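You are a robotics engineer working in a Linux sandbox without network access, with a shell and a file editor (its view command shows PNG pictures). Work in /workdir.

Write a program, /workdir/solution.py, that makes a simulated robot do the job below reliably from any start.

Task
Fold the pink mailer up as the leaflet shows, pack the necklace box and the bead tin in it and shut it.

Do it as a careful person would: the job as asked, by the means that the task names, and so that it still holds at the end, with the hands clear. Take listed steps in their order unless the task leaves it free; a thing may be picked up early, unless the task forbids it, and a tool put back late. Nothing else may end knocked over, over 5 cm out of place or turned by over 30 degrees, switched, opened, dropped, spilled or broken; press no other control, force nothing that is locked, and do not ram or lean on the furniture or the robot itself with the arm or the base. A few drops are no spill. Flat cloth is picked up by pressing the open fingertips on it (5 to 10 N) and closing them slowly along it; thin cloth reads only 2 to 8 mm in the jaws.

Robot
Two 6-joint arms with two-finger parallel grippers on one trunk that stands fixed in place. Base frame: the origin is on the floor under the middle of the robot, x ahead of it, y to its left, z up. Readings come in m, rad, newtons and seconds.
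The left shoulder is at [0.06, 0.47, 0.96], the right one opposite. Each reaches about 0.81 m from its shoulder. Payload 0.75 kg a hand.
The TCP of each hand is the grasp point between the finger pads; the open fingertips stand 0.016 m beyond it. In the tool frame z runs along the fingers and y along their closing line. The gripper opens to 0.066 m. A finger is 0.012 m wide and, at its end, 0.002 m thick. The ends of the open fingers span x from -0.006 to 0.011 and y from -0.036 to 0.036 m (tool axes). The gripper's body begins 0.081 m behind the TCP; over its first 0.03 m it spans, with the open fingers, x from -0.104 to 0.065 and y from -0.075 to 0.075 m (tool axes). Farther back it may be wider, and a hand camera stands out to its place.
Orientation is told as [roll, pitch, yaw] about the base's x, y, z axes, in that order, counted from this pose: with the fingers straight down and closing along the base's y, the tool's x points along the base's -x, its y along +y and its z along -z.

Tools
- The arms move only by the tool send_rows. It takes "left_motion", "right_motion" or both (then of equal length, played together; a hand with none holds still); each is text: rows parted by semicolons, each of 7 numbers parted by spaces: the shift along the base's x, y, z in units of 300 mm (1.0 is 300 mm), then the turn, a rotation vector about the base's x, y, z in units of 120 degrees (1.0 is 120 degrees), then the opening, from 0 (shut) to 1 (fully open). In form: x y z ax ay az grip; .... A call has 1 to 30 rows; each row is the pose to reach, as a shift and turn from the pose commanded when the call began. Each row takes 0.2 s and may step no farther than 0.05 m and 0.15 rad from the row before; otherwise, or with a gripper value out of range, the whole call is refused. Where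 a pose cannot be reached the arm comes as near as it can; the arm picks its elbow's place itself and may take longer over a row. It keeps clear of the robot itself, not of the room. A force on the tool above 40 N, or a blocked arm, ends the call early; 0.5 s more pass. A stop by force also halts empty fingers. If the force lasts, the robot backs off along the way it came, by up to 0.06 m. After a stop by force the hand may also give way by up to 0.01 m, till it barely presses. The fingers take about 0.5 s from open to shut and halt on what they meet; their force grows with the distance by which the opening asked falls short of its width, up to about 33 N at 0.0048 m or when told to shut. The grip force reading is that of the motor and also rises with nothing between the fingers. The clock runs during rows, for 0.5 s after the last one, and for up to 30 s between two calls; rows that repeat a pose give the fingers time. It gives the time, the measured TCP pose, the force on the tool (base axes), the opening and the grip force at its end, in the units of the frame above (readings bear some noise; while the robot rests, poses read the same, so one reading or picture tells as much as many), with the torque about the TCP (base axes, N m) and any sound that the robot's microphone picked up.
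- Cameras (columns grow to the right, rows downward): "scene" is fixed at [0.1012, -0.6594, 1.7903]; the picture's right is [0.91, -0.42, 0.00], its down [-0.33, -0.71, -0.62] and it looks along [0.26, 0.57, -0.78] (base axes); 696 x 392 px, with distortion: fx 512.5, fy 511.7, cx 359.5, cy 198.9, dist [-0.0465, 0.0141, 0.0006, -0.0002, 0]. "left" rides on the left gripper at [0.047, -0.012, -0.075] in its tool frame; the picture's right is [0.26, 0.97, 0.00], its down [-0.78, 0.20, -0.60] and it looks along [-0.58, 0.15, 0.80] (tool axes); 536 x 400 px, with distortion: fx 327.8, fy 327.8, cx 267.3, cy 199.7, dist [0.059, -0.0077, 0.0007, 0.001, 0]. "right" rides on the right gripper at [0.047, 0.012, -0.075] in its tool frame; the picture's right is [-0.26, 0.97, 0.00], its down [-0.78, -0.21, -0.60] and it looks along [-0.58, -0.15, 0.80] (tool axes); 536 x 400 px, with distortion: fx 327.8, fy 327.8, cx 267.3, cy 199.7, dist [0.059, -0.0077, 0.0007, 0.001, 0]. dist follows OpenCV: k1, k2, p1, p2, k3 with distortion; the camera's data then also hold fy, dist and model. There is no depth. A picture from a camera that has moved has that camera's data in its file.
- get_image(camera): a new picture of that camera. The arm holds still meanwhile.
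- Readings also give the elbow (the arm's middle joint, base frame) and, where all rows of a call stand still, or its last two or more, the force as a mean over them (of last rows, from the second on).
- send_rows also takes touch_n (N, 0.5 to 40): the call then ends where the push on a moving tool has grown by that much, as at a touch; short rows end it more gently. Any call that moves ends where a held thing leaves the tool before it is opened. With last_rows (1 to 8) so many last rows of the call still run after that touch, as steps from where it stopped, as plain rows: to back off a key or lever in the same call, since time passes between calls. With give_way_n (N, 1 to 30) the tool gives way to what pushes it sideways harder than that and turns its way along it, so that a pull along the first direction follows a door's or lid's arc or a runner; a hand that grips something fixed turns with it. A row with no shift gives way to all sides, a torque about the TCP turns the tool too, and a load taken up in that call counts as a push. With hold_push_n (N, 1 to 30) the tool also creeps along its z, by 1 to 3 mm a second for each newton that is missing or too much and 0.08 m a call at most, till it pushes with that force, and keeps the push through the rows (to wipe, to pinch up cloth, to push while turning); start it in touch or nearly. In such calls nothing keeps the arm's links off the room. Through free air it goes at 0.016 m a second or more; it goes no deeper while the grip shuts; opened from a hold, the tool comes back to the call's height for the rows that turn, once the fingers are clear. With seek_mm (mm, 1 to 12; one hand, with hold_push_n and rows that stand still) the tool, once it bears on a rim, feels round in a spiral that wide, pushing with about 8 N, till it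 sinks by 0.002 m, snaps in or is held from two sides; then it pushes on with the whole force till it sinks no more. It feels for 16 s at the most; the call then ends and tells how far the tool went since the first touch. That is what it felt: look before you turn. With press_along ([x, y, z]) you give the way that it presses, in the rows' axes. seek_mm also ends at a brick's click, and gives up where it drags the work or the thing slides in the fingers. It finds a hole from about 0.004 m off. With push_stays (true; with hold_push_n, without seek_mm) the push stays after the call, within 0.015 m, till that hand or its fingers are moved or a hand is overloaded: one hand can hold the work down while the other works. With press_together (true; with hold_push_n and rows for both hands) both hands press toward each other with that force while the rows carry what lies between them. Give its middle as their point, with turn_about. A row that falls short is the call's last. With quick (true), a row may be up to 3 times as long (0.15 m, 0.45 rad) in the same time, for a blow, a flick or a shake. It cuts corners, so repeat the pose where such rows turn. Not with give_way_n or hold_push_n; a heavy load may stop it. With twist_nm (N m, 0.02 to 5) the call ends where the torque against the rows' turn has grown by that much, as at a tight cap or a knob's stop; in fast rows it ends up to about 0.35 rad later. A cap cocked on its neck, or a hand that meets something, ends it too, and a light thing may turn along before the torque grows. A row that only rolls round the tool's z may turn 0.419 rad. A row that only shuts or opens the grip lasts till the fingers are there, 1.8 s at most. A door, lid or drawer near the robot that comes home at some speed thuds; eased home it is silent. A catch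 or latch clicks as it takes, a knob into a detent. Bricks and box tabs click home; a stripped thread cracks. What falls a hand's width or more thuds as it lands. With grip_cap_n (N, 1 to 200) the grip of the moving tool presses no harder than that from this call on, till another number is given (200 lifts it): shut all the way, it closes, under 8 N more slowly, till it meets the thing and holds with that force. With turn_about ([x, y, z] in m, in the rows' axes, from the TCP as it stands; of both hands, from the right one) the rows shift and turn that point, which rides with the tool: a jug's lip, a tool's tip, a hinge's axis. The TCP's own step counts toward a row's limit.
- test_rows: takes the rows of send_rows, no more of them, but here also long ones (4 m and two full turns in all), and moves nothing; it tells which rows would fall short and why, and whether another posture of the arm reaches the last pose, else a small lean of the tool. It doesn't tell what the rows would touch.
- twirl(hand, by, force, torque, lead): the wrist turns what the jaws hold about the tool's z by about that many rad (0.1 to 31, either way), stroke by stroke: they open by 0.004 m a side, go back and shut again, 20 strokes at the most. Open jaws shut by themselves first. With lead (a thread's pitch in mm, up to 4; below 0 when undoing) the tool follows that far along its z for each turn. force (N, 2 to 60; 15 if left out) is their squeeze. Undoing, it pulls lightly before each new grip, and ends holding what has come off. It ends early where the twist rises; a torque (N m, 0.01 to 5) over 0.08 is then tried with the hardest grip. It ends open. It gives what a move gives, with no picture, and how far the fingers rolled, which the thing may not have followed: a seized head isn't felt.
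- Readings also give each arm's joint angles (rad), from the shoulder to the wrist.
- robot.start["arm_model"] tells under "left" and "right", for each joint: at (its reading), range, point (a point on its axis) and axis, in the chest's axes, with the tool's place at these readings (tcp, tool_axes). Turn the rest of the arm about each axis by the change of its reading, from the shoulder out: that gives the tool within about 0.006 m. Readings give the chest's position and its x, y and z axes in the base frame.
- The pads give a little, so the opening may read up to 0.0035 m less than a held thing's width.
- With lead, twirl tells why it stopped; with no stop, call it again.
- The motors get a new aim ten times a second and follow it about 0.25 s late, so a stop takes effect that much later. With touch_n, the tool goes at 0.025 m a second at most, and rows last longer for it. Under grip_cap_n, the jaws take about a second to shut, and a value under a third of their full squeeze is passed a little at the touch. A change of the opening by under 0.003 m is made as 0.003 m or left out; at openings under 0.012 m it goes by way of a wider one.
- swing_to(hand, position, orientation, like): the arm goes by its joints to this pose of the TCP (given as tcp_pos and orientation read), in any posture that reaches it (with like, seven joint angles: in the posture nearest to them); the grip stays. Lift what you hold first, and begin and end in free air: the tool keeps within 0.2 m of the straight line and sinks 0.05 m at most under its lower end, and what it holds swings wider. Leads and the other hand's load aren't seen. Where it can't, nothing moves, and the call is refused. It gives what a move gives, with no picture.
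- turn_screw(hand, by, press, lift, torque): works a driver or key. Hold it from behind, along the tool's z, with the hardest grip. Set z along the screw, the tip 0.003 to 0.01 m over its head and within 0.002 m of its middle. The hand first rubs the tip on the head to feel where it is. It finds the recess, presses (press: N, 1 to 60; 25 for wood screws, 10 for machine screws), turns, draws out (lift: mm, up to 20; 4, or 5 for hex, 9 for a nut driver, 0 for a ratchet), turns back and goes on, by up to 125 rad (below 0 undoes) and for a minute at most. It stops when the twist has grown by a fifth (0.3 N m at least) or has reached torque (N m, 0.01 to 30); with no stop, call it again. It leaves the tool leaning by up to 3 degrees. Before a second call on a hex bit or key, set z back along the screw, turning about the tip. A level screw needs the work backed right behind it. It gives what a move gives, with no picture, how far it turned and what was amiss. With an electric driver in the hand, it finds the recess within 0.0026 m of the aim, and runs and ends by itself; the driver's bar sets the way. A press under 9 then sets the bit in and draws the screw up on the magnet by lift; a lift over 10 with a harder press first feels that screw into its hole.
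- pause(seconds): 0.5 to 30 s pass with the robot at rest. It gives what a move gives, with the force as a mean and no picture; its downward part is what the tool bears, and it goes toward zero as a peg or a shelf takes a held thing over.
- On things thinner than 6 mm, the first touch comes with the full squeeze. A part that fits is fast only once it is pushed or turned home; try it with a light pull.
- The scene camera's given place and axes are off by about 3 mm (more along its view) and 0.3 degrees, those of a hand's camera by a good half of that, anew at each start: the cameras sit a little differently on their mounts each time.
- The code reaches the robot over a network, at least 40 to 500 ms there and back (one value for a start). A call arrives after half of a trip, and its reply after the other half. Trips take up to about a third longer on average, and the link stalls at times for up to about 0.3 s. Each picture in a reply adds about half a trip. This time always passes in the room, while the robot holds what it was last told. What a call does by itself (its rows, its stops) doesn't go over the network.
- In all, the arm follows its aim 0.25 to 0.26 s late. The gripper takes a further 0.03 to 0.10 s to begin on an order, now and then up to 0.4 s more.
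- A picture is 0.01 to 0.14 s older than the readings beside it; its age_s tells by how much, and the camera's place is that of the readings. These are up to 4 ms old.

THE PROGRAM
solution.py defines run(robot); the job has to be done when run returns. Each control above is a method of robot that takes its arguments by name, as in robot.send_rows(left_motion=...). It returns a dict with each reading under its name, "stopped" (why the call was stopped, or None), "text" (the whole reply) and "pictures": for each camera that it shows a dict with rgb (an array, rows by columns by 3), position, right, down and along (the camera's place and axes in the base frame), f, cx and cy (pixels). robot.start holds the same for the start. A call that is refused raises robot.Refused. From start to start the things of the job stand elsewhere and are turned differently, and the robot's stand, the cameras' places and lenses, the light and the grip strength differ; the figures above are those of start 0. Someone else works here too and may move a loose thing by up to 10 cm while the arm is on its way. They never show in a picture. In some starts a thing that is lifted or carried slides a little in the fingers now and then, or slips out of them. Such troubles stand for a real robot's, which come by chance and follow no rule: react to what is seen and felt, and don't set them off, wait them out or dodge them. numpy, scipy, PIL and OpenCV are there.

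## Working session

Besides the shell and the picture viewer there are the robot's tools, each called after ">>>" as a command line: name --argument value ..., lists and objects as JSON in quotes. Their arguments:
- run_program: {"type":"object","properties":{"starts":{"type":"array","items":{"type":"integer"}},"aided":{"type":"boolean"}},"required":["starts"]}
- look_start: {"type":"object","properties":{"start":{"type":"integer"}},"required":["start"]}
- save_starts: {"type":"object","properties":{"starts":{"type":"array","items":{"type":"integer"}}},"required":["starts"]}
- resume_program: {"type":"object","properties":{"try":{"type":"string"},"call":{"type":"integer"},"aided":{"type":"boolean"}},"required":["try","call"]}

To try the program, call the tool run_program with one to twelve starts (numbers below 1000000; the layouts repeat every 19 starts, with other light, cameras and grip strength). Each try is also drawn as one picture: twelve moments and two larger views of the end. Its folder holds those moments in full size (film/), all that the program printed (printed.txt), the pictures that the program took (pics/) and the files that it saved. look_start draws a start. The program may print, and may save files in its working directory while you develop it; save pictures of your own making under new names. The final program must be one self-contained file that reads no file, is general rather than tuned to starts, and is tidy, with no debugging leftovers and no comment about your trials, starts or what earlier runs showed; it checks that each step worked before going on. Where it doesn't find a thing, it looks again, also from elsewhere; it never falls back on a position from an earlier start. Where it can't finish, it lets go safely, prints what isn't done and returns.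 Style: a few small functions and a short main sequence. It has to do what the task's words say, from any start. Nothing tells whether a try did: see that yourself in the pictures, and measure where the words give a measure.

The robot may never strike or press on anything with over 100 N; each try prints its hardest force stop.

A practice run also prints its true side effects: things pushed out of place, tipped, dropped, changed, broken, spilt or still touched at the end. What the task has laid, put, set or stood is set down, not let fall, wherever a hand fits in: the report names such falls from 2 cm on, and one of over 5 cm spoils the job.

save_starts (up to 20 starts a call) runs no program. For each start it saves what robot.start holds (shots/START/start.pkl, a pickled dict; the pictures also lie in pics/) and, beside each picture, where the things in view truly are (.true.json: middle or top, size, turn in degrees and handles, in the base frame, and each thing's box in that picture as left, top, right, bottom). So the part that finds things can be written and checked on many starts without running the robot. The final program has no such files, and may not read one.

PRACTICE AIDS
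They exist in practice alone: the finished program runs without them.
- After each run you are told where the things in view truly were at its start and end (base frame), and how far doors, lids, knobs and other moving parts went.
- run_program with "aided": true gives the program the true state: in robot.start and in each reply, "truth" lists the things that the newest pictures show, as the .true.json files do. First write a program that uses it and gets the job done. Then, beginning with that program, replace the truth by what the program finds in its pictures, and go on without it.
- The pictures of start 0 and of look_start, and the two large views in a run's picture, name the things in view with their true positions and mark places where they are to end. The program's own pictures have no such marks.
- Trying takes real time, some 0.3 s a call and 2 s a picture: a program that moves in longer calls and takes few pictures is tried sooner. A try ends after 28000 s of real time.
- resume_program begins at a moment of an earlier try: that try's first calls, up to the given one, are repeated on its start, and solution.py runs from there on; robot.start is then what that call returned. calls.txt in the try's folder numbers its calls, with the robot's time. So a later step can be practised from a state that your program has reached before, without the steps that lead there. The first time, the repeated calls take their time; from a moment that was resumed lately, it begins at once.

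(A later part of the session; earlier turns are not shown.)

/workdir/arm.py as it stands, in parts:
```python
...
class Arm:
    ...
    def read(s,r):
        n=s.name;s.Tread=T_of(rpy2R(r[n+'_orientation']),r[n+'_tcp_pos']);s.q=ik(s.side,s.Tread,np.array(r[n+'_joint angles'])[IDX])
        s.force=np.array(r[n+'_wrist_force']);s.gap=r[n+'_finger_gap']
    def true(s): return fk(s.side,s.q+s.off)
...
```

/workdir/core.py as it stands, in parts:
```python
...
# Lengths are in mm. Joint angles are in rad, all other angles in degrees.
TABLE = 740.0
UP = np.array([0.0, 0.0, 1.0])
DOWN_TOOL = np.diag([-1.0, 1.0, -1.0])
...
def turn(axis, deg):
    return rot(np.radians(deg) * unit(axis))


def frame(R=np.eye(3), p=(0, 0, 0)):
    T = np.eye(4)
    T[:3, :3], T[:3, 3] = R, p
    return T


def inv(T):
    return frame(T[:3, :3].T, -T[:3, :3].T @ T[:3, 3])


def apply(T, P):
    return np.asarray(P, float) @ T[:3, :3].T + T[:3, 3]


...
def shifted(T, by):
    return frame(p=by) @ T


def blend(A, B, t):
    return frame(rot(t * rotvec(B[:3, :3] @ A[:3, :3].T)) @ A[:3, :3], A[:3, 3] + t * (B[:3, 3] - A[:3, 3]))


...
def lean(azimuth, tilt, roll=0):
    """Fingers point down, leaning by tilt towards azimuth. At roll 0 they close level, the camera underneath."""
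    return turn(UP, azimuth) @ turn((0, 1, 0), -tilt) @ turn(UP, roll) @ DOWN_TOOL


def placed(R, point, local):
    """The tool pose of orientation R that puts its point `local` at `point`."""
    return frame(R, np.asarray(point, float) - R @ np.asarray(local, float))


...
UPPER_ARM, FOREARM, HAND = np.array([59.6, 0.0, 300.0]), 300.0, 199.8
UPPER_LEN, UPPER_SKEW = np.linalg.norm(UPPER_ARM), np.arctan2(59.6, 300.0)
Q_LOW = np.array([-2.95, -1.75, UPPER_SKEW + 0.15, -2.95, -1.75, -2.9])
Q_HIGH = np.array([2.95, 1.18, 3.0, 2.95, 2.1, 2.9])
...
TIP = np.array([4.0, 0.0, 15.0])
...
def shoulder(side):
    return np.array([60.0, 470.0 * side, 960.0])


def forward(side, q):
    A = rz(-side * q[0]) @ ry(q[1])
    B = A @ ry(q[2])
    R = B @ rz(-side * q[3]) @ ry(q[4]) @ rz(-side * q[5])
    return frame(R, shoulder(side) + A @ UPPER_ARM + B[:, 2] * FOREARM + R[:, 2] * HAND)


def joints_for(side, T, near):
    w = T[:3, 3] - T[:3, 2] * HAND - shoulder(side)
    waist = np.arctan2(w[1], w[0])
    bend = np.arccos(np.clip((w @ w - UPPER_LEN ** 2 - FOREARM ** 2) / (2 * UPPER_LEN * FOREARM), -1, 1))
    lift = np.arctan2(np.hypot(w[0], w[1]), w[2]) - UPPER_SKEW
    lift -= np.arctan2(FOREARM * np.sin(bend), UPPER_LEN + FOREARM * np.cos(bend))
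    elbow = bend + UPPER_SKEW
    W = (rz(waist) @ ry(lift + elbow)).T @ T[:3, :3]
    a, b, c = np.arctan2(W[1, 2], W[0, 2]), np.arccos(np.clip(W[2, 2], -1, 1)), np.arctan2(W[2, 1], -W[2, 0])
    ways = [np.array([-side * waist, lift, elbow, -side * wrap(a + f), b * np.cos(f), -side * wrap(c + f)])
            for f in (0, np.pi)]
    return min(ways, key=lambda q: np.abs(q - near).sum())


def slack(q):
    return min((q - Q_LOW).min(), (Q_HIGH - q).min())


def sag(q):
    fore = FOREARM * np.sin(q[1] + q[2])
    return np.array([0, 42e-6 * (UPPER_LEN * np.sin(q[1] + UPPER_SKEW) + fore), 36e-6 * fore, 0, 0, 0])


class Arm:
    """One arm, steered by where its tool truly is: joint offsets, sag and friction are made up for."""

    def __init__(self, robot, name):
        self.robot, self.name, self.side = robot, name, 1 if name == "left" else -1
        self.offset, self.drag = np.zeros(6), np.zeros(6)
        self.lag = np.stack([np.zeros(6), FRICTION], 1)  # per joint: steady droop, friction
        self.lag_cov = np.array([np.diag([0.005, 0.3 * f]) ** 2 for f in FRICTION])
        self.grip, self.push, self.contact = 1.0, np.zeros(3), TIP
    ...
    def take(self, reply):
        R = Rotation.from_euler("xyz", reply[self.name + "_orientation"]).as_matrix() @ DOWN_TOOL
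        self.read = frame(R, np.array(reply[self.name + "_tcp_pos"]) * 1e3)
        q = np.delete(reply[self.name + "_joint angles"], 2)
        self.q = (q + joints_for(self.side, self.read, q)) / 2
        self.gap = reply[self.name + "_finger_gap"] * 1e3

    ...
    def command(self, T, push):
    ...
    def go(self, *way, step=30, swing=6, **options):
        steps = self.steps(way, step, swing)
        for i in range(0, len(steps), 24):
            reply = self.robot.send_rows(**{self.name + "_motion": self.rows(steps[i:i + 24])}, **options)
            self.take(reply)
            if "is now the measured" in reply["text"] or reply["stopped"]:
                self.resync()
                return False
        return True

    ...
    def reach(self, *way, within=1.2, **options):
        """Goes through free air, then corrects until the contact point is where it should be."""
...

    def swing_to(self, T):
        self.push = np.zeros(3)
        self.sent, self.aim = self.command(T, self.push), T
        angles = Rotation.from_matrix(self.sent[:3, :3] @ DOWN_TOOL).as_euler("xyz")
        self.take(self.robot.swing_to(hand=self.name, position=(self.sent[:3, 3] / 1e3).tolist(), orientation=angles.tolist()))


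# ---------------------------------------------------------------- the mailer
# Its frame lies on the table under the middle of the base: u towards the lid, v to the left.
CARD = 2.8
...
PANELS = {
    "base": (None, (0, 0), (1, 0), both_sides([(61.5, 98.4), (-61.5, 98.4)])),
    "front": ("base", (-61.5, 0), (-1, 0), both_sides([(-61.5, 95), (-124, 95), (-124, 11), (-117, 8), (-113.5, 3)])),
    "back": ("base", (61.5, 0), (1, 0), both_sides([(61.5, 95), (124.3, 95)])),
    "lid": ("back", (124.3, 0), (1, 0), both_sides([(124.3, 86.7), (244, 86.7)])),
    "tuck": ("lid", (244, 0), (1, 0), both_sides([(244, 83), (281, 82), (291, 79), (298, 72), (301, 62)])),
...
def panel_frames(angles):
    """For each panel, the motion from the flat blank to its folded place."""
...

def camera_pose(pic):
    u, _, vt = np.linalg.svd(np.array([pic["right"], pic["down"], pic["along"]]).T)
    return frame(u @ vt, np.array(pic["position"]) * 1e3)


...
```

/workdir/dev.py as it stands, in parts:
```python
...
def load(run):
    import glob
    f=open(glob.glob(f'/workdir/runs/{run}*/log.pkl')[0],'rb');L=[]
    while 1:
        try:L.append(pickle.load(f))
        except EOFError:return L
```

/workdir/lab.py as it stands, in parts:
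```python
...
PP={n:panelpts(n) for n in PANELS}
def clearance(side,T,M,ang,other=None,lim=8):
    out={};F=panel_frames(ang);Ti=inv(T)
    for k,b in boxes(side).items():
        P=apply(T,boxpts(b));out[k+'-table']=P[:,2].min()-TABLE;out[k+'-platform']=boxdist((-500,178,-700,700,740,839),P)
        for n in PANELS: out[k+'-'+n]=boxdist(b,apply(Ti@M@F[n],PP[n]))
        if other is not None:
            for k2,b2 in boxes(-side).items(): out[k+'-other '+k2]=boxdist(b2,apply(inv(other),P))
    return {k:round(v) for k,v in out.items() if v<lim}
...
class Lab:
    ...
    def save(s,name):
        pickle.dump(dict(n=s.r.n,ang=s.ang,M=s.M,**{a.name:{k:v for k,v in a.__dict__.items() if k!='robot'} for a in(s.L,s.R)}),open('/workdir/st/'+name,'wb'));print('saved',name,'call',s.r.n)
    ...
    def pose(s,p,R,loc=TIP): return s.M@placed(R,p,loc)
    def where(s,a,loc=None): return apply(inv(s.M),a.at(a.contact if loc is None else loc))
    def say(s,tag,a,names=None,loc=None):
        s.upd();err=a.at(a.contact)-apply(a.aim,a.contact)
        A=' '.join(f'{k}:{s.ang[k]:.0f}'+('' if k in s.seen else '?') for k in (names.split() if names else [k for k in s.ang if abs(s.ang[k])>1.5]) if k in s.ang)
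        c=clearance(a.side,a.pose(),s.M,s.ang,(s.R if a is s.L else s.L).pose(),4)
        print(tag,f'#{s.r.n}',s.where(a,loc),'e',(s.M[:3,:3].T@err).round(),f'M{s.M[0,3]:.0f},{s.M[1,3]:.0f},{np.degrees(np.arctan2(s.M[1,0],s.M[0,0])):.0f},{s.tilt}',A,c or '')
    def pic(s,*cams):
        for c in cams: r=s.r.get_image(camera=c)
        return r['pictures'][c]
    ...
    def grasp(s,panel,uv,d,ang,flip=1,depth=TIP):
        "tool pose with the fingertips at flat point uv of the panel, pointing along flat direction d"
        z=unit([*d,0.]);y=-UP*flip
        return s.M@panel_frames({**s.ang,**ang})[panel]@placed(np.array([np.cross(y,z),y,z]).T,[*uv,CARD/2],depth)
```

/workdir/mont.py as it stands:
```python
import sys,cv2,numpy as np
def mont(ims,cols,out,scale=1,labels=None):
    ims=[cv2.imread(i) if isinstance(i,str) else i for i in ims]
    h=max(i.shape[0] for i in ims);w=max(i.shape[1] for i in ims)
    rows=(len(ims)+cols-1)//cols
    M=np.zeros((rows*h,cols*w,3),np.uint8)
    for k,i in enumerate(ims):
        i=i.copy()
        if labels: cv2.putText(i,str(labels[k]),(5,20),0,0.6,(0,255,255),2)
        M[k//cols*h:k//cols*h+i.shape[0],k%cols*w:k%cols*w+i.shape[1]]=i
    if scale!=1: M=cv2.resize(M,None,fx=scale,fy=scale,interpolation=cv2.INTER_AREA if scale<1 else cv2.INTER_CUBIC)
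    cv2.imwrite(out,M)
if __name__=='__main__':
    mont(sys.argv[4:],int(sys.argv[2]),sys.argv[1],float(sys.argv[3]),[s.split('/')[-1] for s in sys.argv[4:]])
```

```bash
cd /workdir; python - <<'E'
import json,glob,numpy as np
for s in range(19):
    T={}
    for f in glob.glob(f'shots/{s}/**/*.true.json',recursive=True):
        d=json.load(open(f)); d=d if isinstance(d,list) else d.get('things',d.get('truth'))
        for t in d: T[t['name']]=t
    m=T.get('pink mailer');o=[]
    for n in T:
        if not n.startswith('pink'): o.append(f"{n[:4]} {T[n]['centre'][0]*1e3:.0f},{T[n]['centre'][1]*1e3:.0f},{T[n].get('yaw',0):.0f}")
    print(s,m and f"{m['centre'][0]*1e3:.0f},{m['centre'][1]*1e3:.0f},{m['yaw']+90:.0f}",' | '.join(sorted(o)))
print(T['pink mailer lid'] if 'pink mailer lid' in T else T.keys())
E
cat top.py
```

```text
0 366,199,15 bead 367,-226,98 | neck 470,-211,-78
1 449,229,33 bead 406,-91,83 | blue 469,-98,-97 | neck 509,-102,-93
2 378,106,23 bead 289,-171,40 | blue 331,-220,-140 | neck 356,-250,-136
3 347,247,27 bead 296,-114,-5 | blue 291,-178,175 | neck 288,-218,179
4 329,156,21 bead 317,-315,140 | blue 358,-266,-40 | neck 384,-235,-36
5 392,225,30 bead 401,-162,19 | blue 423,-223,-161 | neck 436,-261,-157
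6 372,179,9 bead 489,-134,-31 | neck 436,-223,153
7 361,230,28 bead 317,-140,-4 | blue 312,-204,176 | neck 309,-244,180
8 336,216,-8 bead 355,-282,158 | blue 379,-223,-22 | neck 394,-185,-18
9 315,224,23 bead 348,-285,-172 | blue 339,-222,8 | neck 333,-182,12
10 315,112,1 bead 415,-257,-55 | blue 362,-294,125 | neck 330,-316,129
11 421,281,3 bead 343,-110,-15 | blue 327,-172,165 | neck 316,-211,169
12 364,176,27 bead 307,-228,158 | blue 331,-169,-22 | neck 347,-132,-18
13 346,279,18 bead 352,-80,119 | neck 443,-30,-57
14 342,220,6 bead 445,-267,-156 | blue 419,-209,24 | neck 402,-172,28
15 445,271,21 bead 457,-157,102 | neck 559,-135,-74
16 334,113,-3 bead 341,-262,35 | neck 400,-348,-141
17 361,235,-4 bead 325,-148,106 | blue 387,-130,-74 | neck 425,-119,-70
18 323,196,20 bead 295,-248,114 | blue 353,-222,-66 | neck 390,-205,-62
{'name': 'pink mailer lid', 'centre': [0.497, 0.258, 0.741], 'moves': 'turns', 'axis': [0.34, -0.94, 0.0], 'pivot': [0.441, 0.237, 0.741], 'now': -0.0, 'shut_open': [90.0, 0.0], 'box': [218, 145, 353, 230]}
from rect import *
from mont import mont
out=[]
for s in range(19):
    d=pickle.load(open(f'shots/{s}/start.pkl','rb'));cam=d['pictures']['scene']
    x,y=np.meshgrid(np.arange(.95,.1,-.0028),np.arange(.65,-.5,-.0028),indexing='ij')
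    p=proj(cam,np.stack([x,y,0*x+.742],-1)).astype('f4');im=cv2.remap(cam['rgb'][...,::-1].copy(),p[...,0],p[...,1],cv2.INTER_LINEAR)
    f=lambda x,y:(int((.65-y)/.0028),int((.95-x)/.0028))
    for x in (.2,.4,.6,.8): cv2.line(im,f(x,.65),f(x,-.5),(0,255,0))
    for y in (.4,.2,0,-.2): cv2.line(im,f(.1,y),f(.95,y),(0,255,0) if y else (0,0,255))
    cv2.circle(im,f(.06,-.47),int(.7/.0028),(255,0,0))
    T={}
    for c in ('scene','left','right'):
        for t in json.load(open(f'shots/{s}/pics/000_{c}.true.json'))['things']: T[t['name']]=t
    for n in('blue bead board','necklace box','bead tin'):
        if n in T:
            t=T[n];b=cv2.boxPoints((t['centre'][:2],t['size'][:2],t['yaw']));cv2.polylines(im,[np.array([f(*q) for q in b])],True,(0,255,255))
    out.append(im)
mont(out,5,'v/a.png',1,list(range(19)))
```

```bash
cd /workdir
sed -i 's/if "is now the measured" in reply\["text"\] or reply\["stopped"\]:/if reply["stopped"] or "is now the measured" in reply["text"] or "out of reach" in reply["text"]:/' core.py
cat > t.py <<'E'
from lab import *
import itertools
def G(M,panel,wall,W,E,diag,flip,uv):
    su=np.sign(uv[0]);sv=np.sign(uv[1]);z=np.array([-su*np.sin(np.radians(diag)),-sv*np.cos(np.radians(diag)),0]);y=-UP*flip
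    return M@panel_frames({wall:W,panel:E})[panel]@placed(np.array([np.cross(y,z),y,z]).T,[*uv,CARD/2],TIP)
def path(side,Ts):
    best=None
    for q4 in(-2,0,2):
      for q5 in(-1,1):
        q=joints_for(side,Ts[0],np.array([0,0,2,q4,q5,0.]));Q=[q]
        for T in Ts[1:]: Q.append(joints_for(side,T,Q[-1]))
        Q=np.array(Q);s=min(slack(q) for q in Q);j=np.abs(np.diff(Q,axis=0)).max()
        if j>.7: s=min(s,-j)
        if best is None or s>best[0]: best=(s,j,Q)
    return best
if __name__=='__main__':
  Ms=[frame(turn(UP,a),(x,y,TABLE)) for x,y,a in((315,112,1),(366,199,15),(346,279,18),(392,225,30),(336,216,-8),(329,156,21),(400,250,5))]
  for panel,wall,uv in(('bearL','back',(95,130)),('fearL','front',(-95,130))):
   for diag in(20,30,45):
    for flip in(1,-1):
      for E0,E1 in((45,-25),(45,-40)):
        Ws=np.linspace(0,160,17);Es=np.interp(Ws,[0,80,160],[E0,0,E1]);o=[]
        for M in Ms:
            s,j,Q=path(1,[G(M,panel,wall,W,E,diag,flip,uv) for W,E in zip(Ws,Es)]);o.append(round(s,2))
        c={}
        for W,E in zip(Ws[::2],Es[::2]):
            for k,v in clearance(1,G(Ms[1],panel,wall,W,E,diag,flip,uv),Ms[1],{wall:W,panel:E},None,15).items(): c[k]=min(c.get(k,(99,0)),(v,int(W)))
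        print(panel,diag,flip,E1,[float(x) for x in o],c)
E
python t.py
```

```text
bearL 20 1 -25 [0.27, 0.35, 0.43, 0.31, 0.32, 0.25, 0.27] {'cam-table': (4, 100), 'cam-innerL': (3, 100), 'rail-table': (7, 160), 'rail-innerL': (12, 160)}
bearL 20 1 -40 [0.27, 0.35, 0.43, 0.36, 0.31, 0.3, 0.27] {'cam-table': (5, 100), 'cam-innerL': (6, 80)}
bearL 20 -1 -25 [0.29, 0.37, 0.43, 0.33, 0.31, 0.27, 0.29] {'rail-table': (0, 140), 'd405-table': (-35, 80), 'rail-innerL': (12, 160)}
bearL 20 -1 -40 [0.29, 0.37, 0.43, 0.38, 0.31, 0.32, 0.29] {'rail-table': (4, 60), 'd405-table': (-35, 80)}
bearL 30 1 -25 [0.18, 0.26, 0.3, 0.23, 0.13, 0.19, 0.14] {'rail-table': (11, 160), 'rail-innerL': (11, 160)}
bearL 30 1 -40 [0.18, 0.26, 0.3, 0.28, 0.13, 0.24, 0.14] {}
bearL 30 -1 -25 [0.19, 0.27, 0.33, 0.24, 0.24, 0.18, 0.21] {'d405-table': (-11, 80), 'rail-table': (9, 160), 'rail-innerL': (11, 160)}
bearL 30 -1 -40 [0.19, 0.27, 0.33, 0.29, 0.24, 0.2, 0.21] {'d405-table': (-11, 80)}
bearL 45 1 -25 [0.08, 0.14, 0.14, 0.2, -0.2, 0.19, -0.22] {'rail-table': (2, 0), 'd405-table': (8, 0), 'd405-wingL': (11, 80), 'rail-innerL': (11, 160), 'd405-platform': (7, 160), 'motor-platform': (9, 160)}
bearL 45 1 -40 [0.08, 0.14, 0.14, 0.2, -0.2, 0.23, -0.22] {'rail-table': (2, 0), 'd405-table': (8, 0), 'd405-wingL': (11, 80), 'd405-platform': (14, 160)}
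bearL 45 -1 -25 [0.09, 0.15, 0.17, -5.93, 0.04, -5.96, -0.0] {'rail-table': (12, 0), 'cam-wingL': (6, 60), 'rail-innerL': (11, 160), 'motor-platform': (13, 160)}
bearL 45 -1 -40 [0.07, 0.07, 0.17, -5.97, 0.04, -5.96, -0.0] {'rail-table': (12, 0), 'cam-wingL': (6, 60)}
fearL 20 1 -25 [0.01, -0.04, -0.11, -5.95, 0.2, -5.97, 0.21] {'rail-platform': (-24, 0), 'cam-platform': (-28, 0), 'motor-platform': (-21, 0), 'rail-table': (0, 140), 'd405-table': (-35, 80), 'd405-platform': (-16, 120), 'rail-innerL': (12, 160)}
fearL 20 1 -40 [0.01, -0.04, -0.11, -5.95, 0.2, -5.97, 0.21] {'rail-platform': (-24, 0), 'cam-platform': (-28, 0), 'motor-platform': (-21, 0), 'rail-table': (4, 60), 'd405-table': (-35, 80), 'd405-platform': (-35, 120)}
fearL 20 -1 -25 [0.12, 0.02, -0.12, 0.04, 0.18, -0.05, 0.19] {'rail-platform': (-42, 0), 'd405-platform': (-46, 0), 'motor-platform': (-28, 0), 'cam-table': (1, 80), 'cam-innerL': (7, 80), 'rail-table': (7, 160), 'rail-innerL': (12, 160)}
fearL 20 -1 -40 [0.12, 0.02, -0.12, 0.04, 0.18, -0.06, 0.19] {'rail-platform': (-42, 0), 'd405-platform': (-46, 0), 'motor-platform': (-28, 0), 'cam-table': (1, 80), 'cam-innerL': (7, 80), 'cam-platform': (7, 120)}
fearL 30 1 -25 [-5.94, -5.89, -5.58, -6.0, 0.1, -6.06, 0.11] {'rail-platform': (-39, 0), 'd405-platform': (-3, 120), 'cam-platform': (-38, 0), 'motor-platform': (-34, 0), 'd405-table': (-11, 80), 'rail-table': (9, 160), 'rail-innerL': (11, 160)}
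fearL 30 1 -40 [-5.94, -5.89, -5.58, -6.0, 0.1, -6.05, 0.11] {'rail-platform': (-39, 0), 'd405-platform': (-22, 120), 'cam-platform': (-38, 0), 'motor-platform': (-34, 0), 'd405-table': (-11, 80)}
fearL 30 -1 -25 [0.1, 0.01, -1.06, 0.03, 0.08, 0.04, 0.1] {'rail-platform': (-47, 0), 'd405-platform': (-49, 0), 'cam-platform': (6, 0), 'motor-platform': (-39, 0), 'rail-table': (11, 160), 'rail-innerL': (11, 160)}
fearL 30 -1 -40 [0.1, 0.01, -1.06, 0.03, 0.08, 0.04, 0.1] {'rail-platform': (-47, 0), 'd405-platform': (-49, 0), 'cam-platform': (6, 0), 'motor-platform': (-39, 0)}
fearL 45 1 -25 [-5.94, -5.94, -5.44, -5.98, 0.02, -6.02, 0.04] {'rail-table': (12, 0), 'rail-platform': (-46, 0), 'd405-platform': (-13, 0), 'cam-platform': (-47, 0), 'motor-platform': (-46, 0), 'rail-innerL': (12, 160)}
fearL 45 1 -40 [-5.96, -5.96, -5.44, -5.99, 0.02, -6.02, 0.04] {'rail-table': (12, 0), 'rail-platform': (-46, 0), 'd405-platform': (-13, 0), 'cam-platform': (-47, 0), 'motor-platform': (-46, 0)}
fearL 45 -1 -25 [0.11, 0.02, -0.8, 0.05, 0.02, 0.06, -0.01] {'rail-table': (2, 0), 'rail-platform': (-49, 0), 'd405-table': (8, 0), 'd405-platform': (-49, 0), 'cam-platform': (-19, 0), 'motor-platform': (-49, 0), 'rail-innerL': (11, 160)}
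fearL 45 -1 -40 [0.11, 0.02, -0.8, 0.05, 0.02, 0.06, -0.01] {'rail-table': (2, 0), 'rail-platform': (-49, 0), 'd405-table': (8, 0), 'd405-platform': (-49, 0), 'cam-platform': (-19, 0), 'motor-platform': (-49, 0)}
```

```bash
cd /workdir; python - <<'E'
s=open('core.py').read()
old=s[s.index("    def swing_to(self, T):"):s.index("# ---------------------------------------------------------------- the mailer")]
new='''    def swing_to(self, T, q=None):
        self.push = np.zeros(3)
        self.q_aim = self.q_aim if q is None else q
        self.sent, self.aim = self.command(T, self.push), T
        angles = Rotation.from_matrix(self.sent[:3, :3] @ DOWN_TOOL).as_euler("xyz")
        self.take(self.robot.swing_to(hand=self.name, position=(self.sent[:3, 3] / 1e3).tolist(), orientation=angles.tolist(),
                                      like=np.insert(self.q_aim - self.offset, 2, 0).tolist()))

    def raised(self, T):
        """The pose lifted clear of everything on the table, and drawn in as far as the arm needs."""
        T = shifted(T, UP * max(0, CRUISE - T[2, 3]))
        w = apply(T, (0, 0, -HAND)) - shoulder(self.side)
        room = np.sqrt(570 ** 2 - w[2] ** 2) / np.hypot(w[0], w[1])
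        return shifted(T, (min(room, 1) - 1) * w * (1, 1, 0))

    def rise(self):
        self.go((self.raised(self.aim), None, (0, 0, 0)), step=40)

    def travel(self, *way, grip=None):
        """Goes over the top to the first pose of the way, in the posture that suits all of it best."""
        top = self.raised(way[0])
        room, q = posture(self.side, (top,) + way)
        print("travel", self.name, round(room, 2), q.round(2)) if room < 0.1 else 0
        self.rise()
        self.swing_to(top, q)
        self.reach((way[0], grip), step=40)


'''
s=s.replace(old,new)
s=s.replace('''def sag(q):''','''def posture(side, way):
    """The joints to begin a way with, and the room to their limits that is left along it."""
    poses = [blend(A, B, t) for A, B in zip(way, way[1:]) for t in (0.25, 0.5, 0.75, 1)]
    options = []
    for near in (1, -1):
        first = joints_for(side, way[0], np.array([0, 0, 0, 0, 99 * near, 0]), (1, 1, 1, 0, 1, 0))
        q, room = first, slack(first)
        for T in poses:
            q, before = joints_for(side, T, q), q
            room = min(room, slack(q), 1.2 - np.abs(q - before).max())
        options.append((room, first))
    return max(options, key=lambda o: o[0] + 0.1 * (o[1][4] > 0))


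def sag(q):''')
s=s.replace("def joints_for(side, T, near):","def joints_for(side, T, near, weights=1):").replace("key=lambda q: np.abs(q - near).sum())","key=lambda q: (np.abs(q - near) * weights).sum())")
s=s.replace("TABLE = 740.0\n","TABLE, CRUISE = 740.0, 1010.0\n")
open('core.py','w').write(s)
E
cat > ops.py <<'E'
from lab import *
def hold(e,a,p,R,F=10,grip=.9):
    a.contact=TIP;a.travel(e.pose((*p,50),R),e.pose((*p,0),R),grip=grip);a.reach(e.pose((*p,10),R))
    a.go(e.pose((*p,-1),R),step=3);z=e.where(a)[2];a.go((e.pose((*p,z),R),None,(0,0,-F)),step=3);e.say('hold',a)
def unhold(e,a,up=60):
    a.go((a.aim,None,(0,0,0)),shifted(a.aim,(0,0,up)))
def pry(e,a,panel,uv,to,tilt=18,flip=1,pre=4,watch='',then=()):
    _,h,d,_=PANELS[panel];d=np.array([*d,0.]);az=np.degrees(np.arctan2(-d[1],-d[0]));O=lean(az,tilt,90*flip);a.contact=loc=np.array((4,33*flip,15.))
    P=lambda s,z:e.pose(np.r_[uv,z]+d*s,O,loc);watch=watch or panel
    a.travel(P(10,30),P(0,0),*then,grip=1);a.reach(P(8,6))
    a.go(P(8,-5),step=3);z0=e.where(a)[2]
    a.reach(P(8,z0+.8),within=.5)
    a.go(P(-pre,z0+.8),step=2);e.say('push',a,watch)
    def arc(t,pre): return e.pose(apply(panel_frames(to(t))[panel],np.r_[uv,.8]-pre*d)+z0*UP,O,loc)
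    a.go(*[arc(t,pre) for t in np.linspace(0,1,9)[1:]],step=3);e.say('lift',a,watch)
    return P,z0
def back_wall(e):
    L,R=e.L,e.R;M=e.M
    def G(W,E,back=0,diag=30):
        d=np.array([np.sin(np.radians(diag)),np.cos(np.radians(diag))])
        return M@inv(e.M)@e.grasp('bearL',np.array((95,128))+back*d,-d,dict(back=W,bearL=E,lid=0),flip=1)
    sched=[(W,np.interp(W,[0,80,160],[45,0,-30])) for W in range(0,161,20)]
    hold(e,R,(25,-195),lean(90,30))
    pry(e,L,'bearL',(85,152),lambda t:dict(bearL=45*t),watch='bearL back')
    L.go(shifted(L.aim,e.M[:3,1]*25),step=6);e.say('off',L,'bearL back');L.contact=TIP;M=e.M
    pre=shifted(G(0,45),e.M[:3,1]*35+e.M[:3,0]*10)
    L.travel(pre,*[G(*s) for s in sched],grip=.7);e.say('pre',L,'bearL back');print(L.q)
    L.go(G(0,45),step=6);e.say('in',L,'bearL back');L.go((L.aim,0));e.say('shut',L,'bearL back');print(L.gap);e.pic('scene');e.save('c1')
    for s in sched[1:]:
        L.go(G(*s),step=10);e.say(s[0],L,'bearL bearR back lid outerL')
    e.pic('scene');e.r.pause(seconds=12);e.say('held',L,'bearL back lid')
    L.go(*[G(*s) for s in sched[::-1][1:4]],G(90,0),step=10);e.say('back',L,'bearL back lid')
    L.go((L.aim,.7));L.go(G(90,0,60));e.pic('scene');e.say('free',L,'bearL back lid')
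E
cat > solution.py <<'E'
import sys;sys.path.insert(0,'/workdir')
from ops import *
def run(robot):
    e=Lab(robot,'b0');back_wall(e);e.save('d0')
E
```

```text
(no output)
```

>>> resume_program --try "015_start10" --call 17 --aided true

```text
start 10: the program crashed; ended at 67 s after 28 calls; force stops 0; side effects: order box right inner is still touched; picture: runs/023_start10/film.png
truly, at the start (base frame, m): pink mailer middle [0.315, 0.112, 0.741], turned -89.0 degrees; necklace box middle [0.33, -0.316, 0.758], turned 129.0 degrees; pink mailer inside top [0.319, 0.112, 0.743], turned -89.0 degrees; bead tin middle [0.415, -0.257, 0.757], turned -55.0 degrees; pink mailer front wall middle [0.222, 0.11, 0.741], turned to 0.0 degrees (shut 90.0, open 0.0); pink mailer right outer wall middle [0.317, -0.018, 0.741], turned to 0.0 degrees (shut 90.0, open 0.0); pink mailer right front ear middle [0.226, -0.012, 0.741], turned to -0.0 degrees (shut 90.0, open 0.0); pink mailer right wall top middle [0.318, -0.052, 0.741], turned to 0.0 degrees (shut 90.0, open 0.0); pink mailer right inner wall middle [0.319, -0.087, 0.741], turned to 0.0 degrees (shut 90.0, open 0.0); pink mailer back wall middle [0.408, 0.114, 0.741], turned to -0.0 degrees (shut 90.0, open 0.0); pink mailer right back ear middle [0.409, -0.008, 0.741], turned to 0.0 degrees (shut 90.0, open 0.0); blue bead board middle [0.362, -0.294, 0.744], turned 125.0 degrees; pink mailer left front ear middle [0.22, 0.233, 0.741], turned to -0.0 degrees (shut 90.0, open 0.0); pink mailer left outer wall middle [0.312, 0.242, 0.741], turned to 0.0 degrees (shut 90.0, open 0.0); pink mailer left back ear middle [0.404, 0.237, 0.741], turned to 0.0 degrees (shut 90.0, open 0.0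); pink mailer left wall top middle [0.311, 0.277, 0.741], turned to 0.0 degrees (shut 90.0, open 0.0)
truly, at the end (base frame, m): pink mailer middle [0.316, 0.11, 0.742], turned -89.0 degrees; necklace box middle [0.33, -0.316, 0.758], turned 129.0 degrees; pink mailer inside top [0.32, 0.11, 0.743], turned -89.0 degrees; bead tin middle [0.415, -0.257, 0.757], turned -55.0 degrees; pink mailer right inner wall middle [0.318, -0.089, 0.741], turned to 0.0 degrees (shut 90.0, open 0.0); pink mailer right wall top middle [0.318, -0.055, 0.741], turned to -0.0 degrees (shut 90.0, open 0.0); pink mailer right outer wall middle [0.317, -0.02, 0.742], turned to -0.0 degrees (shut 90.0, open 0.0); pink mailer right back ear middle [0.409, -0.011, 0.742], turned to 0.3 degrees (shut 90.0, open 0.0); pink mailer right front ear middle [0.225, -0.013, 0.742], turned to 0.3 degrees (shut 90.0, open 0.0); pink mailer right lid wing middle [0.502, 0.002, 0.742], turned to 0.3 degrees (shut 90.0, open 0.0); blue bead board middle [0.362, -0.294, 0.744], turned 125.0 degrees; pink mailer back wall middle [0.409, 0.111, 0.742], turned to -0.0 degrees (shut 90.0, open 0.0); pink mailer front wall middle [0.223, 0.109, 0.742], turned to -0.0 degrees (shut 90.0, open 0.0); pink mailer lid middle [0.5, 0.112, 0.742], turned to 0.0 degrees (shut 90.0, open 0.0); pink mailer left back ear middle [0.406, 0.233, 0.744], turned to 5.4 degrees (shut 90.0, open 0.0); pink mailer left lid wing middle [0.5, 0.223, 0.742], turned to 0.0 degrees (shut 90.0, open 0.0)
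truly, parts that move: pink mailer front wall turns from 90 (shut) to 0 (open) degrees: 0 at the start, 0 to 0 on the way, -0 at the end; pink mailer right outer wall turns from 90 (shut) to 0 (open) degrees: 0 at the start, 0 to 0 on the way, -0 at the end; pink mailer right front ear turns from 90 (shut) to 0 (open) degrees: -0 at the start, -0 to 0.3 on the way, 0.3 at the end; pink mailer right wall top turns from 90 (shut) to 0 (open) degrees: 0 at the start, 0 to 0 on the way, -0 at the end; pink mailer right inner wall turns from 90 (shut) to 0 (open) degrees: 0 at the start, 0 to 0.1 on the way, 0 at the end; pink mailer back wall turns from 90 (shut) to 0 (open) degrees: -0 at the start, -0 to -0 on the way, -0 at the end; pink mailer right back ear turns from 90 (shut) to 0 (open) degrees: 0 at the start, 0 to 0.4 on the way, 0.3 at the end; pink mailer left front ear turns from 90 (shut) to 0 (open) degrees: -0 at the start, -0 to -0 on the way, 0 at the end
hold #27 [  24.  -194.6    5.6] e [-0.  0. -0.] M316,112,1,0  
push #40 [ 86.4 154.6  -2. ] e [ 0.  6. -1.] M315,111,1,0 bearL:-0 back:-0 
lift #41 [ 83.3 133.9  36.7] e [-1. -0.  0.] M316,110,1,0 bearL:5 back:-0 
off #42 [ 83.6 158.5  37.2] e [-0. -0.  1.] M316,110,1,0 bearL:5 back:-0 
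travel left -0.18 [ 0.1  0.4  1.4 -2.4 -1.8  3.1]
Traceback (most recent call last):
  File "solution.py", line 4, in run
    e=Lab(robot,'b0');back_wall(e);e.save('d0')
                      ~~~~~~~~~^^^
  File "/workdir/ops.py", line 27, in back_wall
    L.travel(pre,*[G(*s) for s in sched],grip=.7);e.say('pre',L,'bearL back');print(L.q)
    ~~~~~~~~^^^^^^^^^^^^^^^^^^^^^^^^^^^^^^^^^^^^^
  File "/workdir/core.py", line 251, in travel
    self.reach((way[0], grip), step=40)
    ~~~~~~~~~~^^^^^^^^^^^^^^^^^^^^^^^^^
  File "/workdir/core.py", line 218, in reach
    self.go(*way, **options)
    ~~~~~~~^^^^^^^^^^^^^^^^^
  File "/workdir/core.py", line 201, in go
    reply = self.robot.send_rows(**{self.name + "_motion": self.rows(steps[i:i + 24])}, **options)
  File "/workdir/lab.py", line 27, in call
    r=f(**kw)
  File "/workdir/dev.py", line 10, in call
    r=getattr(s.r,name)(**kw);s.last=r
Refused: row 1 steps farther than a row can; nothing moved
```

```bash
cd /workdir; cat > t2.py <<'E'
from t import *
np.set_printoptions(precision=2)
Ms=[frame(turn(UP,a),(x,y,TABLE)) for x,y,a in((315,112,1),(366,199,15),(346,279,18),(392,225,30),(336,216,-8),(329,156,21),(400,250,5))]
def walk(Ts,near):
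    q=joints_for(1,Ts[0],np.array([0,0,0,0,99*near,0]),(1,1,1,0,1,0));Q=[q]
    for T in Ts[1:]: Q.append(joints_for(1,T,Q[-1]))
    return np.array(Q)
Ws=np.linspace(0,160,17);Es=np.interp(Ws,[0,80,160],[45,0,-30])
for diag,flip in((30,1),(30,-1),(38,-1)):
  for near in(1,-1):
    o=[]
    for M in Ms:
        Q=walk([G(M,'bearL','back',W,E,diag,flip,(95,130)) for W,E in zip(Ws,Es)],near);j=np.abs(np.diff(Q,axis=0)).max()
        o.append(round(float(min(min(slack(q) for q in Q),1.2-j)),2))
    print(diag,flip,near,o)
print(walk([G(Ms[1],'bearL','back',W,E,30,1,(95,130)) for W,E in zip(Ws,Es)],-1)[::2])
print(walk([G(Ms[1],'bearL','back',W,E,38,-1,(95,130)) for W,E in zip(Ws,Es)],1)[::2])
E
python t2.py
```

```text
30 1 1 [-4.86, -4.86, -4.86, -4.86, -4.86, -4.86, -4.86]
30 1 -1 [0.18, 0.26, 0.3, 0.24, 0.13, 0.2, 0.14]
30 -1 1 [0.19, 0.27, 0.32, 0.25, 0.24, 0.18, 0.21]
30 -1 -1 [-4.86, -4.86, -4.86, -4.86, -4.87, -4.86, -4.86]
38 -1 1 [0.14, 0.21, 0.23, 0.02, 0.14, -0.15, 0.11]
38 -1 -1 [-4.82, -4.82, -4.82, -4.82, -4.83, -4.82, -4.83]
[[-0.05  0.78  1.69 -2.33 -1.32  2.64]
 [-0.1   0.66  1.94 -2.13 -1.12  2.12]
 [-0.14  0.61  2.1  -1.93 -1.05  1.54]
 [-0.17  0.62  2.18 -1.79 -1.07  1.01]
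 [-0.18  0.62  2.22 -1.75 -1.09  0.55]
 [-0.16  0.58  2.3  -1.66 -1.04  0.1 ]
 [-0.13  0.53  2.4  -1.51 -0.97 -0.36]
 [-0.07  0.49  2.52 -1.27 -0.91 -0.89]
 [ 0.03  0.51  2.64 -0.87 -0.96 -1.5 ]]
[[-0.04  0.85  1.58  0.75  1.46  2.69]
 [-0.08  0.69  1.85  0.88  1.22  2.23]
 [-0.11  0.62  2.03  1.04  1.08  1.7 ]
 [-0.13  0.59  2.14  1.19  1.01  1.16]
 [-0.14  0.56  2.21  1.3   0.97  0.67]
 [-0.12  0.51  2.33  1.47  0.89  0.17]
 [-0.08  0.47  2.45  1.73  0.82 -0.38]
 [-0.01  0.45  2.57  2.1   0.83 -1.01]
 [ 0.11  0.5   2.69  2.54  0.99 -1.63]]
```

```bash
cd /workdir; python - <<'E'
s=open('core.py').read()
a=s.index("    def swing_to(self, T, q=None):");b=s.index("# ---------------------------------------------------------------- the mailer")
s=s[:a]+'''    def swing_to(self, T):
        self.push = np.zeros(3)
        self.sent, self.aim = self.command(T, self.push), T
        angles = Rotation.from_matrix(self.sent[:3, :3] @ DOWN_TOOL).as_euler("xyz")
        self.take(self.robot.swing_to(hand=self.name, position=(self.sent[:3, 3] / 1e3).tolist(), orientation=angles.tolist(),
                                      like=np.insert(self.q_aim - self.offset, 2, 0).tolist()))

    def travel(self, T, things, grip=None):
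        """Goes to a pose in free air by the way that keeps best clear of the given points."""
        def lifted(q):
            A = forward(self.side, q)
            return [np.clip(joints_for(self.side, shifted(A, up * UP - back * A[:3, 2]), q), Q_LOW, Q_HIGH)
                    for back, up in ((0, 0), (70, 0), (0, 70), (90, 90), (0, 170), (120, 220))]

        def leg(a, b):
            return [forward(self.side, q) for q in np.linspace(a, b, int(np.abs(b - a).max() / 0.08) + 2)[1:]]

        def cost(a, b):
            return sum(1 + max(0, 50 - clearance(P, things, self.gap)) ** 2 / 20 for P in leg(a, b))

        start, goal = self.q_aim, joints_for(self.side, T)
        outs, ins = [(cost(start, q), q) for q in lifted(start)], [(cost(q, goal), q) for q in lifted(goal)]
        _, a, b = min(((c + cost(a, b) + d, a, b) for c, a in outs for d, b in ins), key=lambda way: way[0])
        way = leg(start, a) + leg(a, b) + leg(b, goal)
        c = min(clearance(P, things, self.gap) for P in way)
        print("travel", self.name, round(c), round(slack(goal), 2), goal.round(2)) if c < 8 or slack(goal) < 0.05 else 0
        self.reach((way[0], grip, (0, 0, 0)), *way[1:], step=42, swing=7.5)


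'''+s[b:]
a=s.index("def posture(side, way):");b=s.index("def sag(q):")
s=s[:a]+s[b:]
s=s.replace("def joints_for(side, T, near, weights=1):","def joints_for(side, T, near=None):").replace("    return min(ways, key=lambda q: (np.abs(q - near) * weights).sum())","    return ways[0] if near is None else min(ways, key=lambda q: np.abs(q - near).sum())")
s=s.replace("-2.95, -1.75, -2.9])","-2.95, 0.1, -2.9])")
s=s.replace("TABLE, CRUISE = 740.0, 1010.0\n","TABLE = 740.0\n")
s=s.replace('''class Arm:''','''def hand_boxes(gap):
    """The hand as boxes in the tool frame: fingertips, fingers, rail, two cameras, wrist."""
    y = gap / 2
    return np.array([[(-4, -y - 6, -5), (12, y + 6, 16)], [(-24, -y - 28, -81), (24, y + 28, -20)],
                     [(-35, -75, -105), (22, 75, -81)], [(-105, -23, -140), (-30, 23, -90)],
                     [(30, -26, -100), (65, 26, -68)], [(-32, -35, -230), (32, 35, -100)]])


def hand_points(T, gap, n=2):
    grid = np.stack(np.meshgrid(*[np.linspace(0, 1, n)] * 3), -1).reshape(-1, 3)
    return apply(T, np.concatenate([low + grid * (high - low) for low, high in hand_boxes(gap)]))


def clearance(T, things, gap):
    """How far the hand keeps from the points, the table, the robot's stand and the far end of the table."""
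    boxes, P = hand_boxes(gap)[:, :, None], apply(inv(T), things)
    d = np.maximum(boxes[:, 0] - P, P - boxes[:, 1]).max(2).min()
    x, _, z = hand_points(T, gap).T
    return min(d, z.min() - TABLE, np.maximum(x - 178, z - 839).min(), np.maximum(FAR_END - x, z - 1010).min())


class Arm:''').replace("TABLE = 740.0\n","TABLE, FAR_END = 740.0, 650.0\n")
s=s.replace('''def camera_pose(pic):''','''def panel_points(outline, step=14):
    P = np.array(outline, np.float32)
    grid = np.stack(np.meshgrid(*[np.arange(a, b, step) for a, b in zip(P.min(0), P.max(0))]), -1).reshape(-1, 2)
    inside = [g for g in grid if cv2.pointPolygonTest(P, g.tolist(), False) > 0]
    rim = [np.linspace(a, b, int(np.linalg.norm(b - a) / step) + 1, endpoint=False) for a, b in zip(P, np.roll(P, -1, 0))]
    return np.insert(np.vstack(inside + rim), 2, CARD / 2, 1)


PANEL_POINTS = {name: panel_points(panel[3]) for name, panel in PANELS.items()}


def mailer_points(M, angles):
    return np.vstack([apply(M @ F, PANEL_POINTS[name]) for name, F in panel_frames(angles).items()])


def camera_pose(pic):''')
open('core.py','w').write(s)
s=open('lab.py').read()
s=s.replace("def clearance(side","def clear2(side").replace("c=clearance(","c=clear2(")
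s=s.replace("    def pic(s,*cams):","""    def travel(s,a,T,grip=None):
        o=s.R if a is s.L else s.L
        a.travel(T,np.vstack([mailer_points(s.M,s.ang),hand_points(o.pose(),o.gap,4)]),grip)
    def pic(s,*cams):""")
open('lab.py','w').write(s)
E
sed -i 's/clearance(1/clear2(1/' t.py
cat > ops.py <<'E'
from lab import *
def hold(e,a,p,R,F=14,grip=.9):
    a.contact=TIP;e.travel(a,e.pose((*p,40),R),grip);a.reach(e.pose((*p,10),R))
    a.go(e.pose((*p,-1),R),step=3);z=e.where(a)[2];a.go((e.pose((*p,z),R),None,(0,0,-F)),step=3);e.say('hold',a)
def unhold(e,a,up=50):
    a.go((a.aim,None,(0,0,0)),shifted(a.aim,(0,0,up)))
def pry(e,a,panel,uv,to,tilt=18,flip=1,pre=(4,10),watch=''):
    _,h,d,_=PANELS[panel];d=np.array([*d,0.]);az=np.degrees(np.arctan2(-d[1],-d[0]));O=lean(az,tilt,90*flip);a.contact=loc=np.array((4,33*flip,15.))
    P=lambda s,z:e.pose(np.r_[uv,z]+d*s,O,loc);watch=watch or panel
    e.travel(a,P(10,35),1);a.reach(P(8,6))
    a.go(P(8,-5),step=3);z0=e.where(a)[2]
    a.reach(P(8,z0+.8),within=.5)
    a.go(P(-pre[0],z0+.8),step=2);e.say('push',a,watch);M=e.M
    def arc(t): return M@placed(O,apply(panel_frames(to(t))[panel],np.r_[uv,.8]-np.interp(t,(0,.4),pre)*d)+z0*UP,loc)
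    a.go(*[arc(t) for t in np.linspace(0,1,9)[1:]],step=3);e.say('lift',a,watch)
    return P,z0
def back_wall(e):
    L,R=e.L,e.R;M=e.M
    def G(W,E,back=0,diag=35):
        d=np.array([np.sin(np.radians(diag)),np.cos(np.radians(diag))])
        return M@inv(e.M)@e.grasp('bearL',np.array((102,126))+back*d,-d,dict(back=W,bearL=E,lid=0),flip=-1)
    sched=[(W,np.interp(W,[0,80,160],[45,0,-30])) for W in range(0,161,20)]
    hold(e,R,(25,-195),lean(90,30))
    P,z0=pry(e,L,'bearL',(85,152),lambda t:dict(bearL=40*t),watch='bearL back',flip=-1)
    L.go(shifted(L.aim,e.M[:3,1]*30),step=6);e.say('off',L,'bearL back');M=e.M
    low=L.contact;R0=(inv(M)@G(0,45))[:3,:3]
    S=lambda v,z:M@placed(R0,(98,v,z),low)
    e.travel(L,S(165,30));L.reach(S(162,z0+1.5));e.say('pre',L,'bearL back');print(L.q)
    L.go(S(135,z0+1.5),step=5);e.say('under',L,'bearL back');L.contact=TIP
    L.go((G(0,45),.15),step=4);e.say('in',L,'bearL back');L.go((L.aim,0));e.say('shut',L,'bearL back');print(L.gap);e.pic('scene');e.save('c1')
    for s in sched[1:]:
        L.go(G(*s),step=10);e.say(s[0],L,'bearL bearR back lid outerL')
    e.pic('scene');e.r.pause(seconds=12);e.say('held',L,'bearL back lid')
    L.go(*[G(*s) for s in sched[::-1][1:4]],G(90,0),step=10);e.say('back',L,'bearL back lid')
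    L.go((L.aim,.7));L.go(G(90,0,60));e.pic('scene');e.say('free',L,'bearL back lid')
E
```

```text
(no output)
```

>>> resume_program --try "015_start10" --call 17 --aided true

```text
start 10: the program ran to its end; ended at 129 s after 44 calls; force stops 0; side effects: order box right inner is still touched; picture: runs/024_start10/film.png
truly, at the start (base frame, m): pink mailer middle [0.315, 0.112, 0.741], turned -89.0 degrees; necklace box middle [0.33, -0.316, 0.758], turned 129.0 degrees; pink mailer inside top [0.319, 0.112, 0.743], turned -89.0 degrees; bead tin middle [0.415, -0.257, 0.757], turned -55.0 degrees; pink mailer front wall middle [0.222, 0.11, 0.741], turned to 0.0 degrees (shut 90.0, open 0.0); pink mailer right outer wall middle [0.317, -0.018, 0.741], turned to 0.0 degrees (shut 90.0, open 0.0); pink mailer right front ear middle [0.226, -0.012, 0.741], turned to -0.0 degrees (shut 90.0, open 0.0); pink mailer right wall top middle [0.318, -0.052, 0.741], turned to 0.0 degrees (shut 90.0, open 0.0); pink mailer right inner wall middle [0.319, -0.087, 0.741], turned to 0.0 degrees (shut 90.0, open 0.0); pink mailer back wall middle [0.408, 0.114, 0.741], turned to -0.0 degrees (shut 90.0, open 0.0); pink mailer right back ear middle [0.409, -0.008, 0.741], turned to 0.0 degrees (shut 90.0, open 0.0); blue bead board middle [0.362, -0.294, 0.744], turned 125.0 degrees; pink mailer left front ear middle [0.22, 0.233, 0.741], turned to -0.0 degrees (shut 90.0, open 0.0); pink mailer left outer wall middle [0.312, 0.242, 0.741], turned to 0.0 degrees (shut 90.0, open 0.0); pink mailer left back ear middle [0.404, 0.237, 0.741], turned to 0.0 degrees (shut 90.0, open 0.0); pink mailer left wall top middle [0.311, 0.277, 0.741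], turned to 0.0 degrees (shut 90.0, open 0.0)
truly, at the end (base frame, m): pink mailer middle [0.312, 0.11, 0.742], turned -89.0 degrees; necklace box middle [0.33, -0.316, 0.758], turned 129.0 degrees; pink mailer inside top [0.316, 0.11, 0.743], turned -89.0 degrees; bead tin middle [0.415, -0.257, 0.757], turned -55.0 degrees; pink mailer right inner wall middle [0.316, -0.09, 0.741], turned to 0.1 degrees (shut 90.0, open 0.0); pink mailer right wall top middle [0.315, -0.055, 0.741], turned to -0.1 degrees (shut 90.0, open 0.0); pink mailer right outer wall middle [0.314, -0.02, 0.742], turned to 0.0 degrees (shut 90.0, open 0.0); pink mailer left inner wall middle [0.308, 0.309, 0.742], turned to -0.0 degrees (shut 90.0, open 0.0); pink mailer left wall top middle [0.308, 0.274, 0.742], turned to -0.0 degrees (shut 90.0, open 0.0); pink mailer right back ear middle [0.406, -0.011, 0.741], turned to 0.0 degrees (shut 90.0, open 0.0); pink mailer left back ear middle [0.401, 0.234, 0.742], turned to 0.0 degrees (shut 90.0, open 0.0); pink mailer left outer wall middle [0.309, 0.239, 0.742], turned to 0.0 degrees (shut 90.0, open 0.0); pink mailer right front ear middle [0.222, -0.015, 0.742], turned to -0.0 degrees (shut 90.0, open 0.0); pink mailer left lid wing middle [0.495, 0.224, 0.742], turned to 0.0 degrees (shut 90.0, open 0.0); pink mailer left front ear middle [0.218, 0.23, 0.742], turned to -0.0 degrees (shut 90.0, open 0.0); pink mailer right lid wing middle [0.499, 0.003, 0.741], turned to 0.0 degrees (shut 90.0, open 0.0)
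truly, parts that move: pink mailer front wall turns from 90 (shut) to 0 (open) degrees: 0 at the start, 0 to 0 on the way, 0 at the end; pink mailer right outer wall turns from 90 (shut) to 0 (open) degrees: 0 at the start, 0 to 0 on the way, 0 at the end; pink mailer right front ear turns from 90 (shut) to 0 (open) degrees: -0 at the start, -0 to -0 on the way, -0 at the end; pink mailer right wall top turns from 90 (shut) to 0 (open) degrees: 0 at the start, -0.1 to 0 on the way, -0.1 at the end; pink mailer right inner wall turns from 90 (shut) to 0 (open) degrees: 0 at the start, 0 to 0.1 on the way, 0.1 at the end; pink mailer back wall turns from 90 (shut) to 0 (open) degrees: -0 at the start, -0 to -0 on the way, 0 at the end; pink mailer right back ear turns from 90 (shut) to 0 (open) degrees: 0 at the start, 0 to 0 on the way, 0 at the end; pink mailer left front ear turns from 90 (shut) to 0 (open) degrees: -0 at the start, -0 to -0 on the way, -0 at the end
hold #27 [  25.3 -195.8    5.7] e [-2. -1. -0.] M313,112,1,0  
travel left 25 -0.16 [ 0.5  0.4  2.   0.5  0.6 -3.1]
!! 29 ['left hand out of reach, approached as far as the arm can: row 22 (row 22: joint 6 at its end (1 is at the shoulder); short by 0.013 m and 0.']
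!! 30 ['left hand out of reach, approached as far as the arm can: row 1 (row 1: joint 6 at its end (1 is at the shoulder); short by 0.01 m and 0.017']
!! 31 ['left hand out of reach, approached as far as the arm can: row 5 (row 5: joint 6 at its end (1 is at the shoulder); short by 0.004 m and 0.01']
!! 32 ['left hand out of reach, approached as far as the arm can: row 1 (row 1: joint 6 at its end (1 is at the shoulder); short by 0.006 m and 0.03']
push #33 [ 93.2 143.8  41.8] e [ 7. -6.  9.] M312,110,1,0 bearL:0 back:0 
lift #34 [ 91.9 126.3  69.3] e [ 7. -5.  6.] M312,110,1,0 bearL:0 back:0 
off #35 [ 92.  155.8  69.8] e [ 7. -6.  6.] M312,110,1,0 bearL:0 back:0 
pre #43 [ 98.4 162.5  33.8] e [0. 0. 0.] M312,110,1,0 bearL:0 back:0 
[0.2 0.8 1.5 0.7 1.5 2.7]
under #44 [ 98.8 135.1  35.2] e [1. 0. 1.] M312,110,1,0 bearL:0 back:0 
in #45 [101.8 117.5  24.4] e [-0.  1.  1.] M312,110,1,0 bearL:0 back:0 
shut #46 [102.7 117.7  24.3] e [1. 1. 1.] M312,110,1,0 bearL:0 back:0 
0.0
saved c1 call 47
20 #48 [ 92.3 119.3  31.5] e [-1. -1.  0.] M312,110,1,0 bearL:0 bearR:0 back:0 lid:0 outerL:0 
40 #49 [ 82.3 122.3  37.4] e [-3. -1.  1.] M312,110,1,0 bearL:0 bearR:0 back:0 lid:0 outerL:0 
60 #50 [ 74.1 123.7  41. ] e [-2. -2.  2.] M312,110,1,0 bearL:0 bearR:0 back:0 lid:0? outerL:0 
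80 #51 [ 65.2 123.   42.9] e [-3. -3.  2.] M312,110,1,0 bearL:0 bearR:0 back:0 lid:0? outerL:0 
100 #52 [ 54.2 122.9  44.9] e [-4. -3.  3.] M312,110,1,0 bearL:0 bearR:0 back:0 lid:0? outerL:0 
120 #53 [ 43.7 122.6  42.5] e [-4. -2.  2.] M312,110,1,0 bearL:0 bearR:0 back:0 lid:0? outerL:0 
140 #54 [ 33.7 120.8  39.4] e [-4. -3.  3.] M312,110,1,0 bearL:0 bearR:0 back:0 lid:0? outerL:0 
160 #55 [ 22.7 120.9  28.4] e [-6. -1. -1.] M312,110,1,0 bearL:0 bearR:0 back:0 lid:0? outerL:0 
held #57 [ 22.7 120.9  28.4] e [-6. -1. -1.] M312,110,1,0 bearL:0 back:0 lid:0? 
back #58 [ 59.  123.2  43.3] e [-2. -3.  1.] M312,110,1,0 bearL:0 back:0 lid:0? 
free #61 [ 58.8 170.9  78.3] e [-3. -4.  2.] M312,110,1,0 bearL:0 back:0? lid:0? 
saved d0 call 61
```

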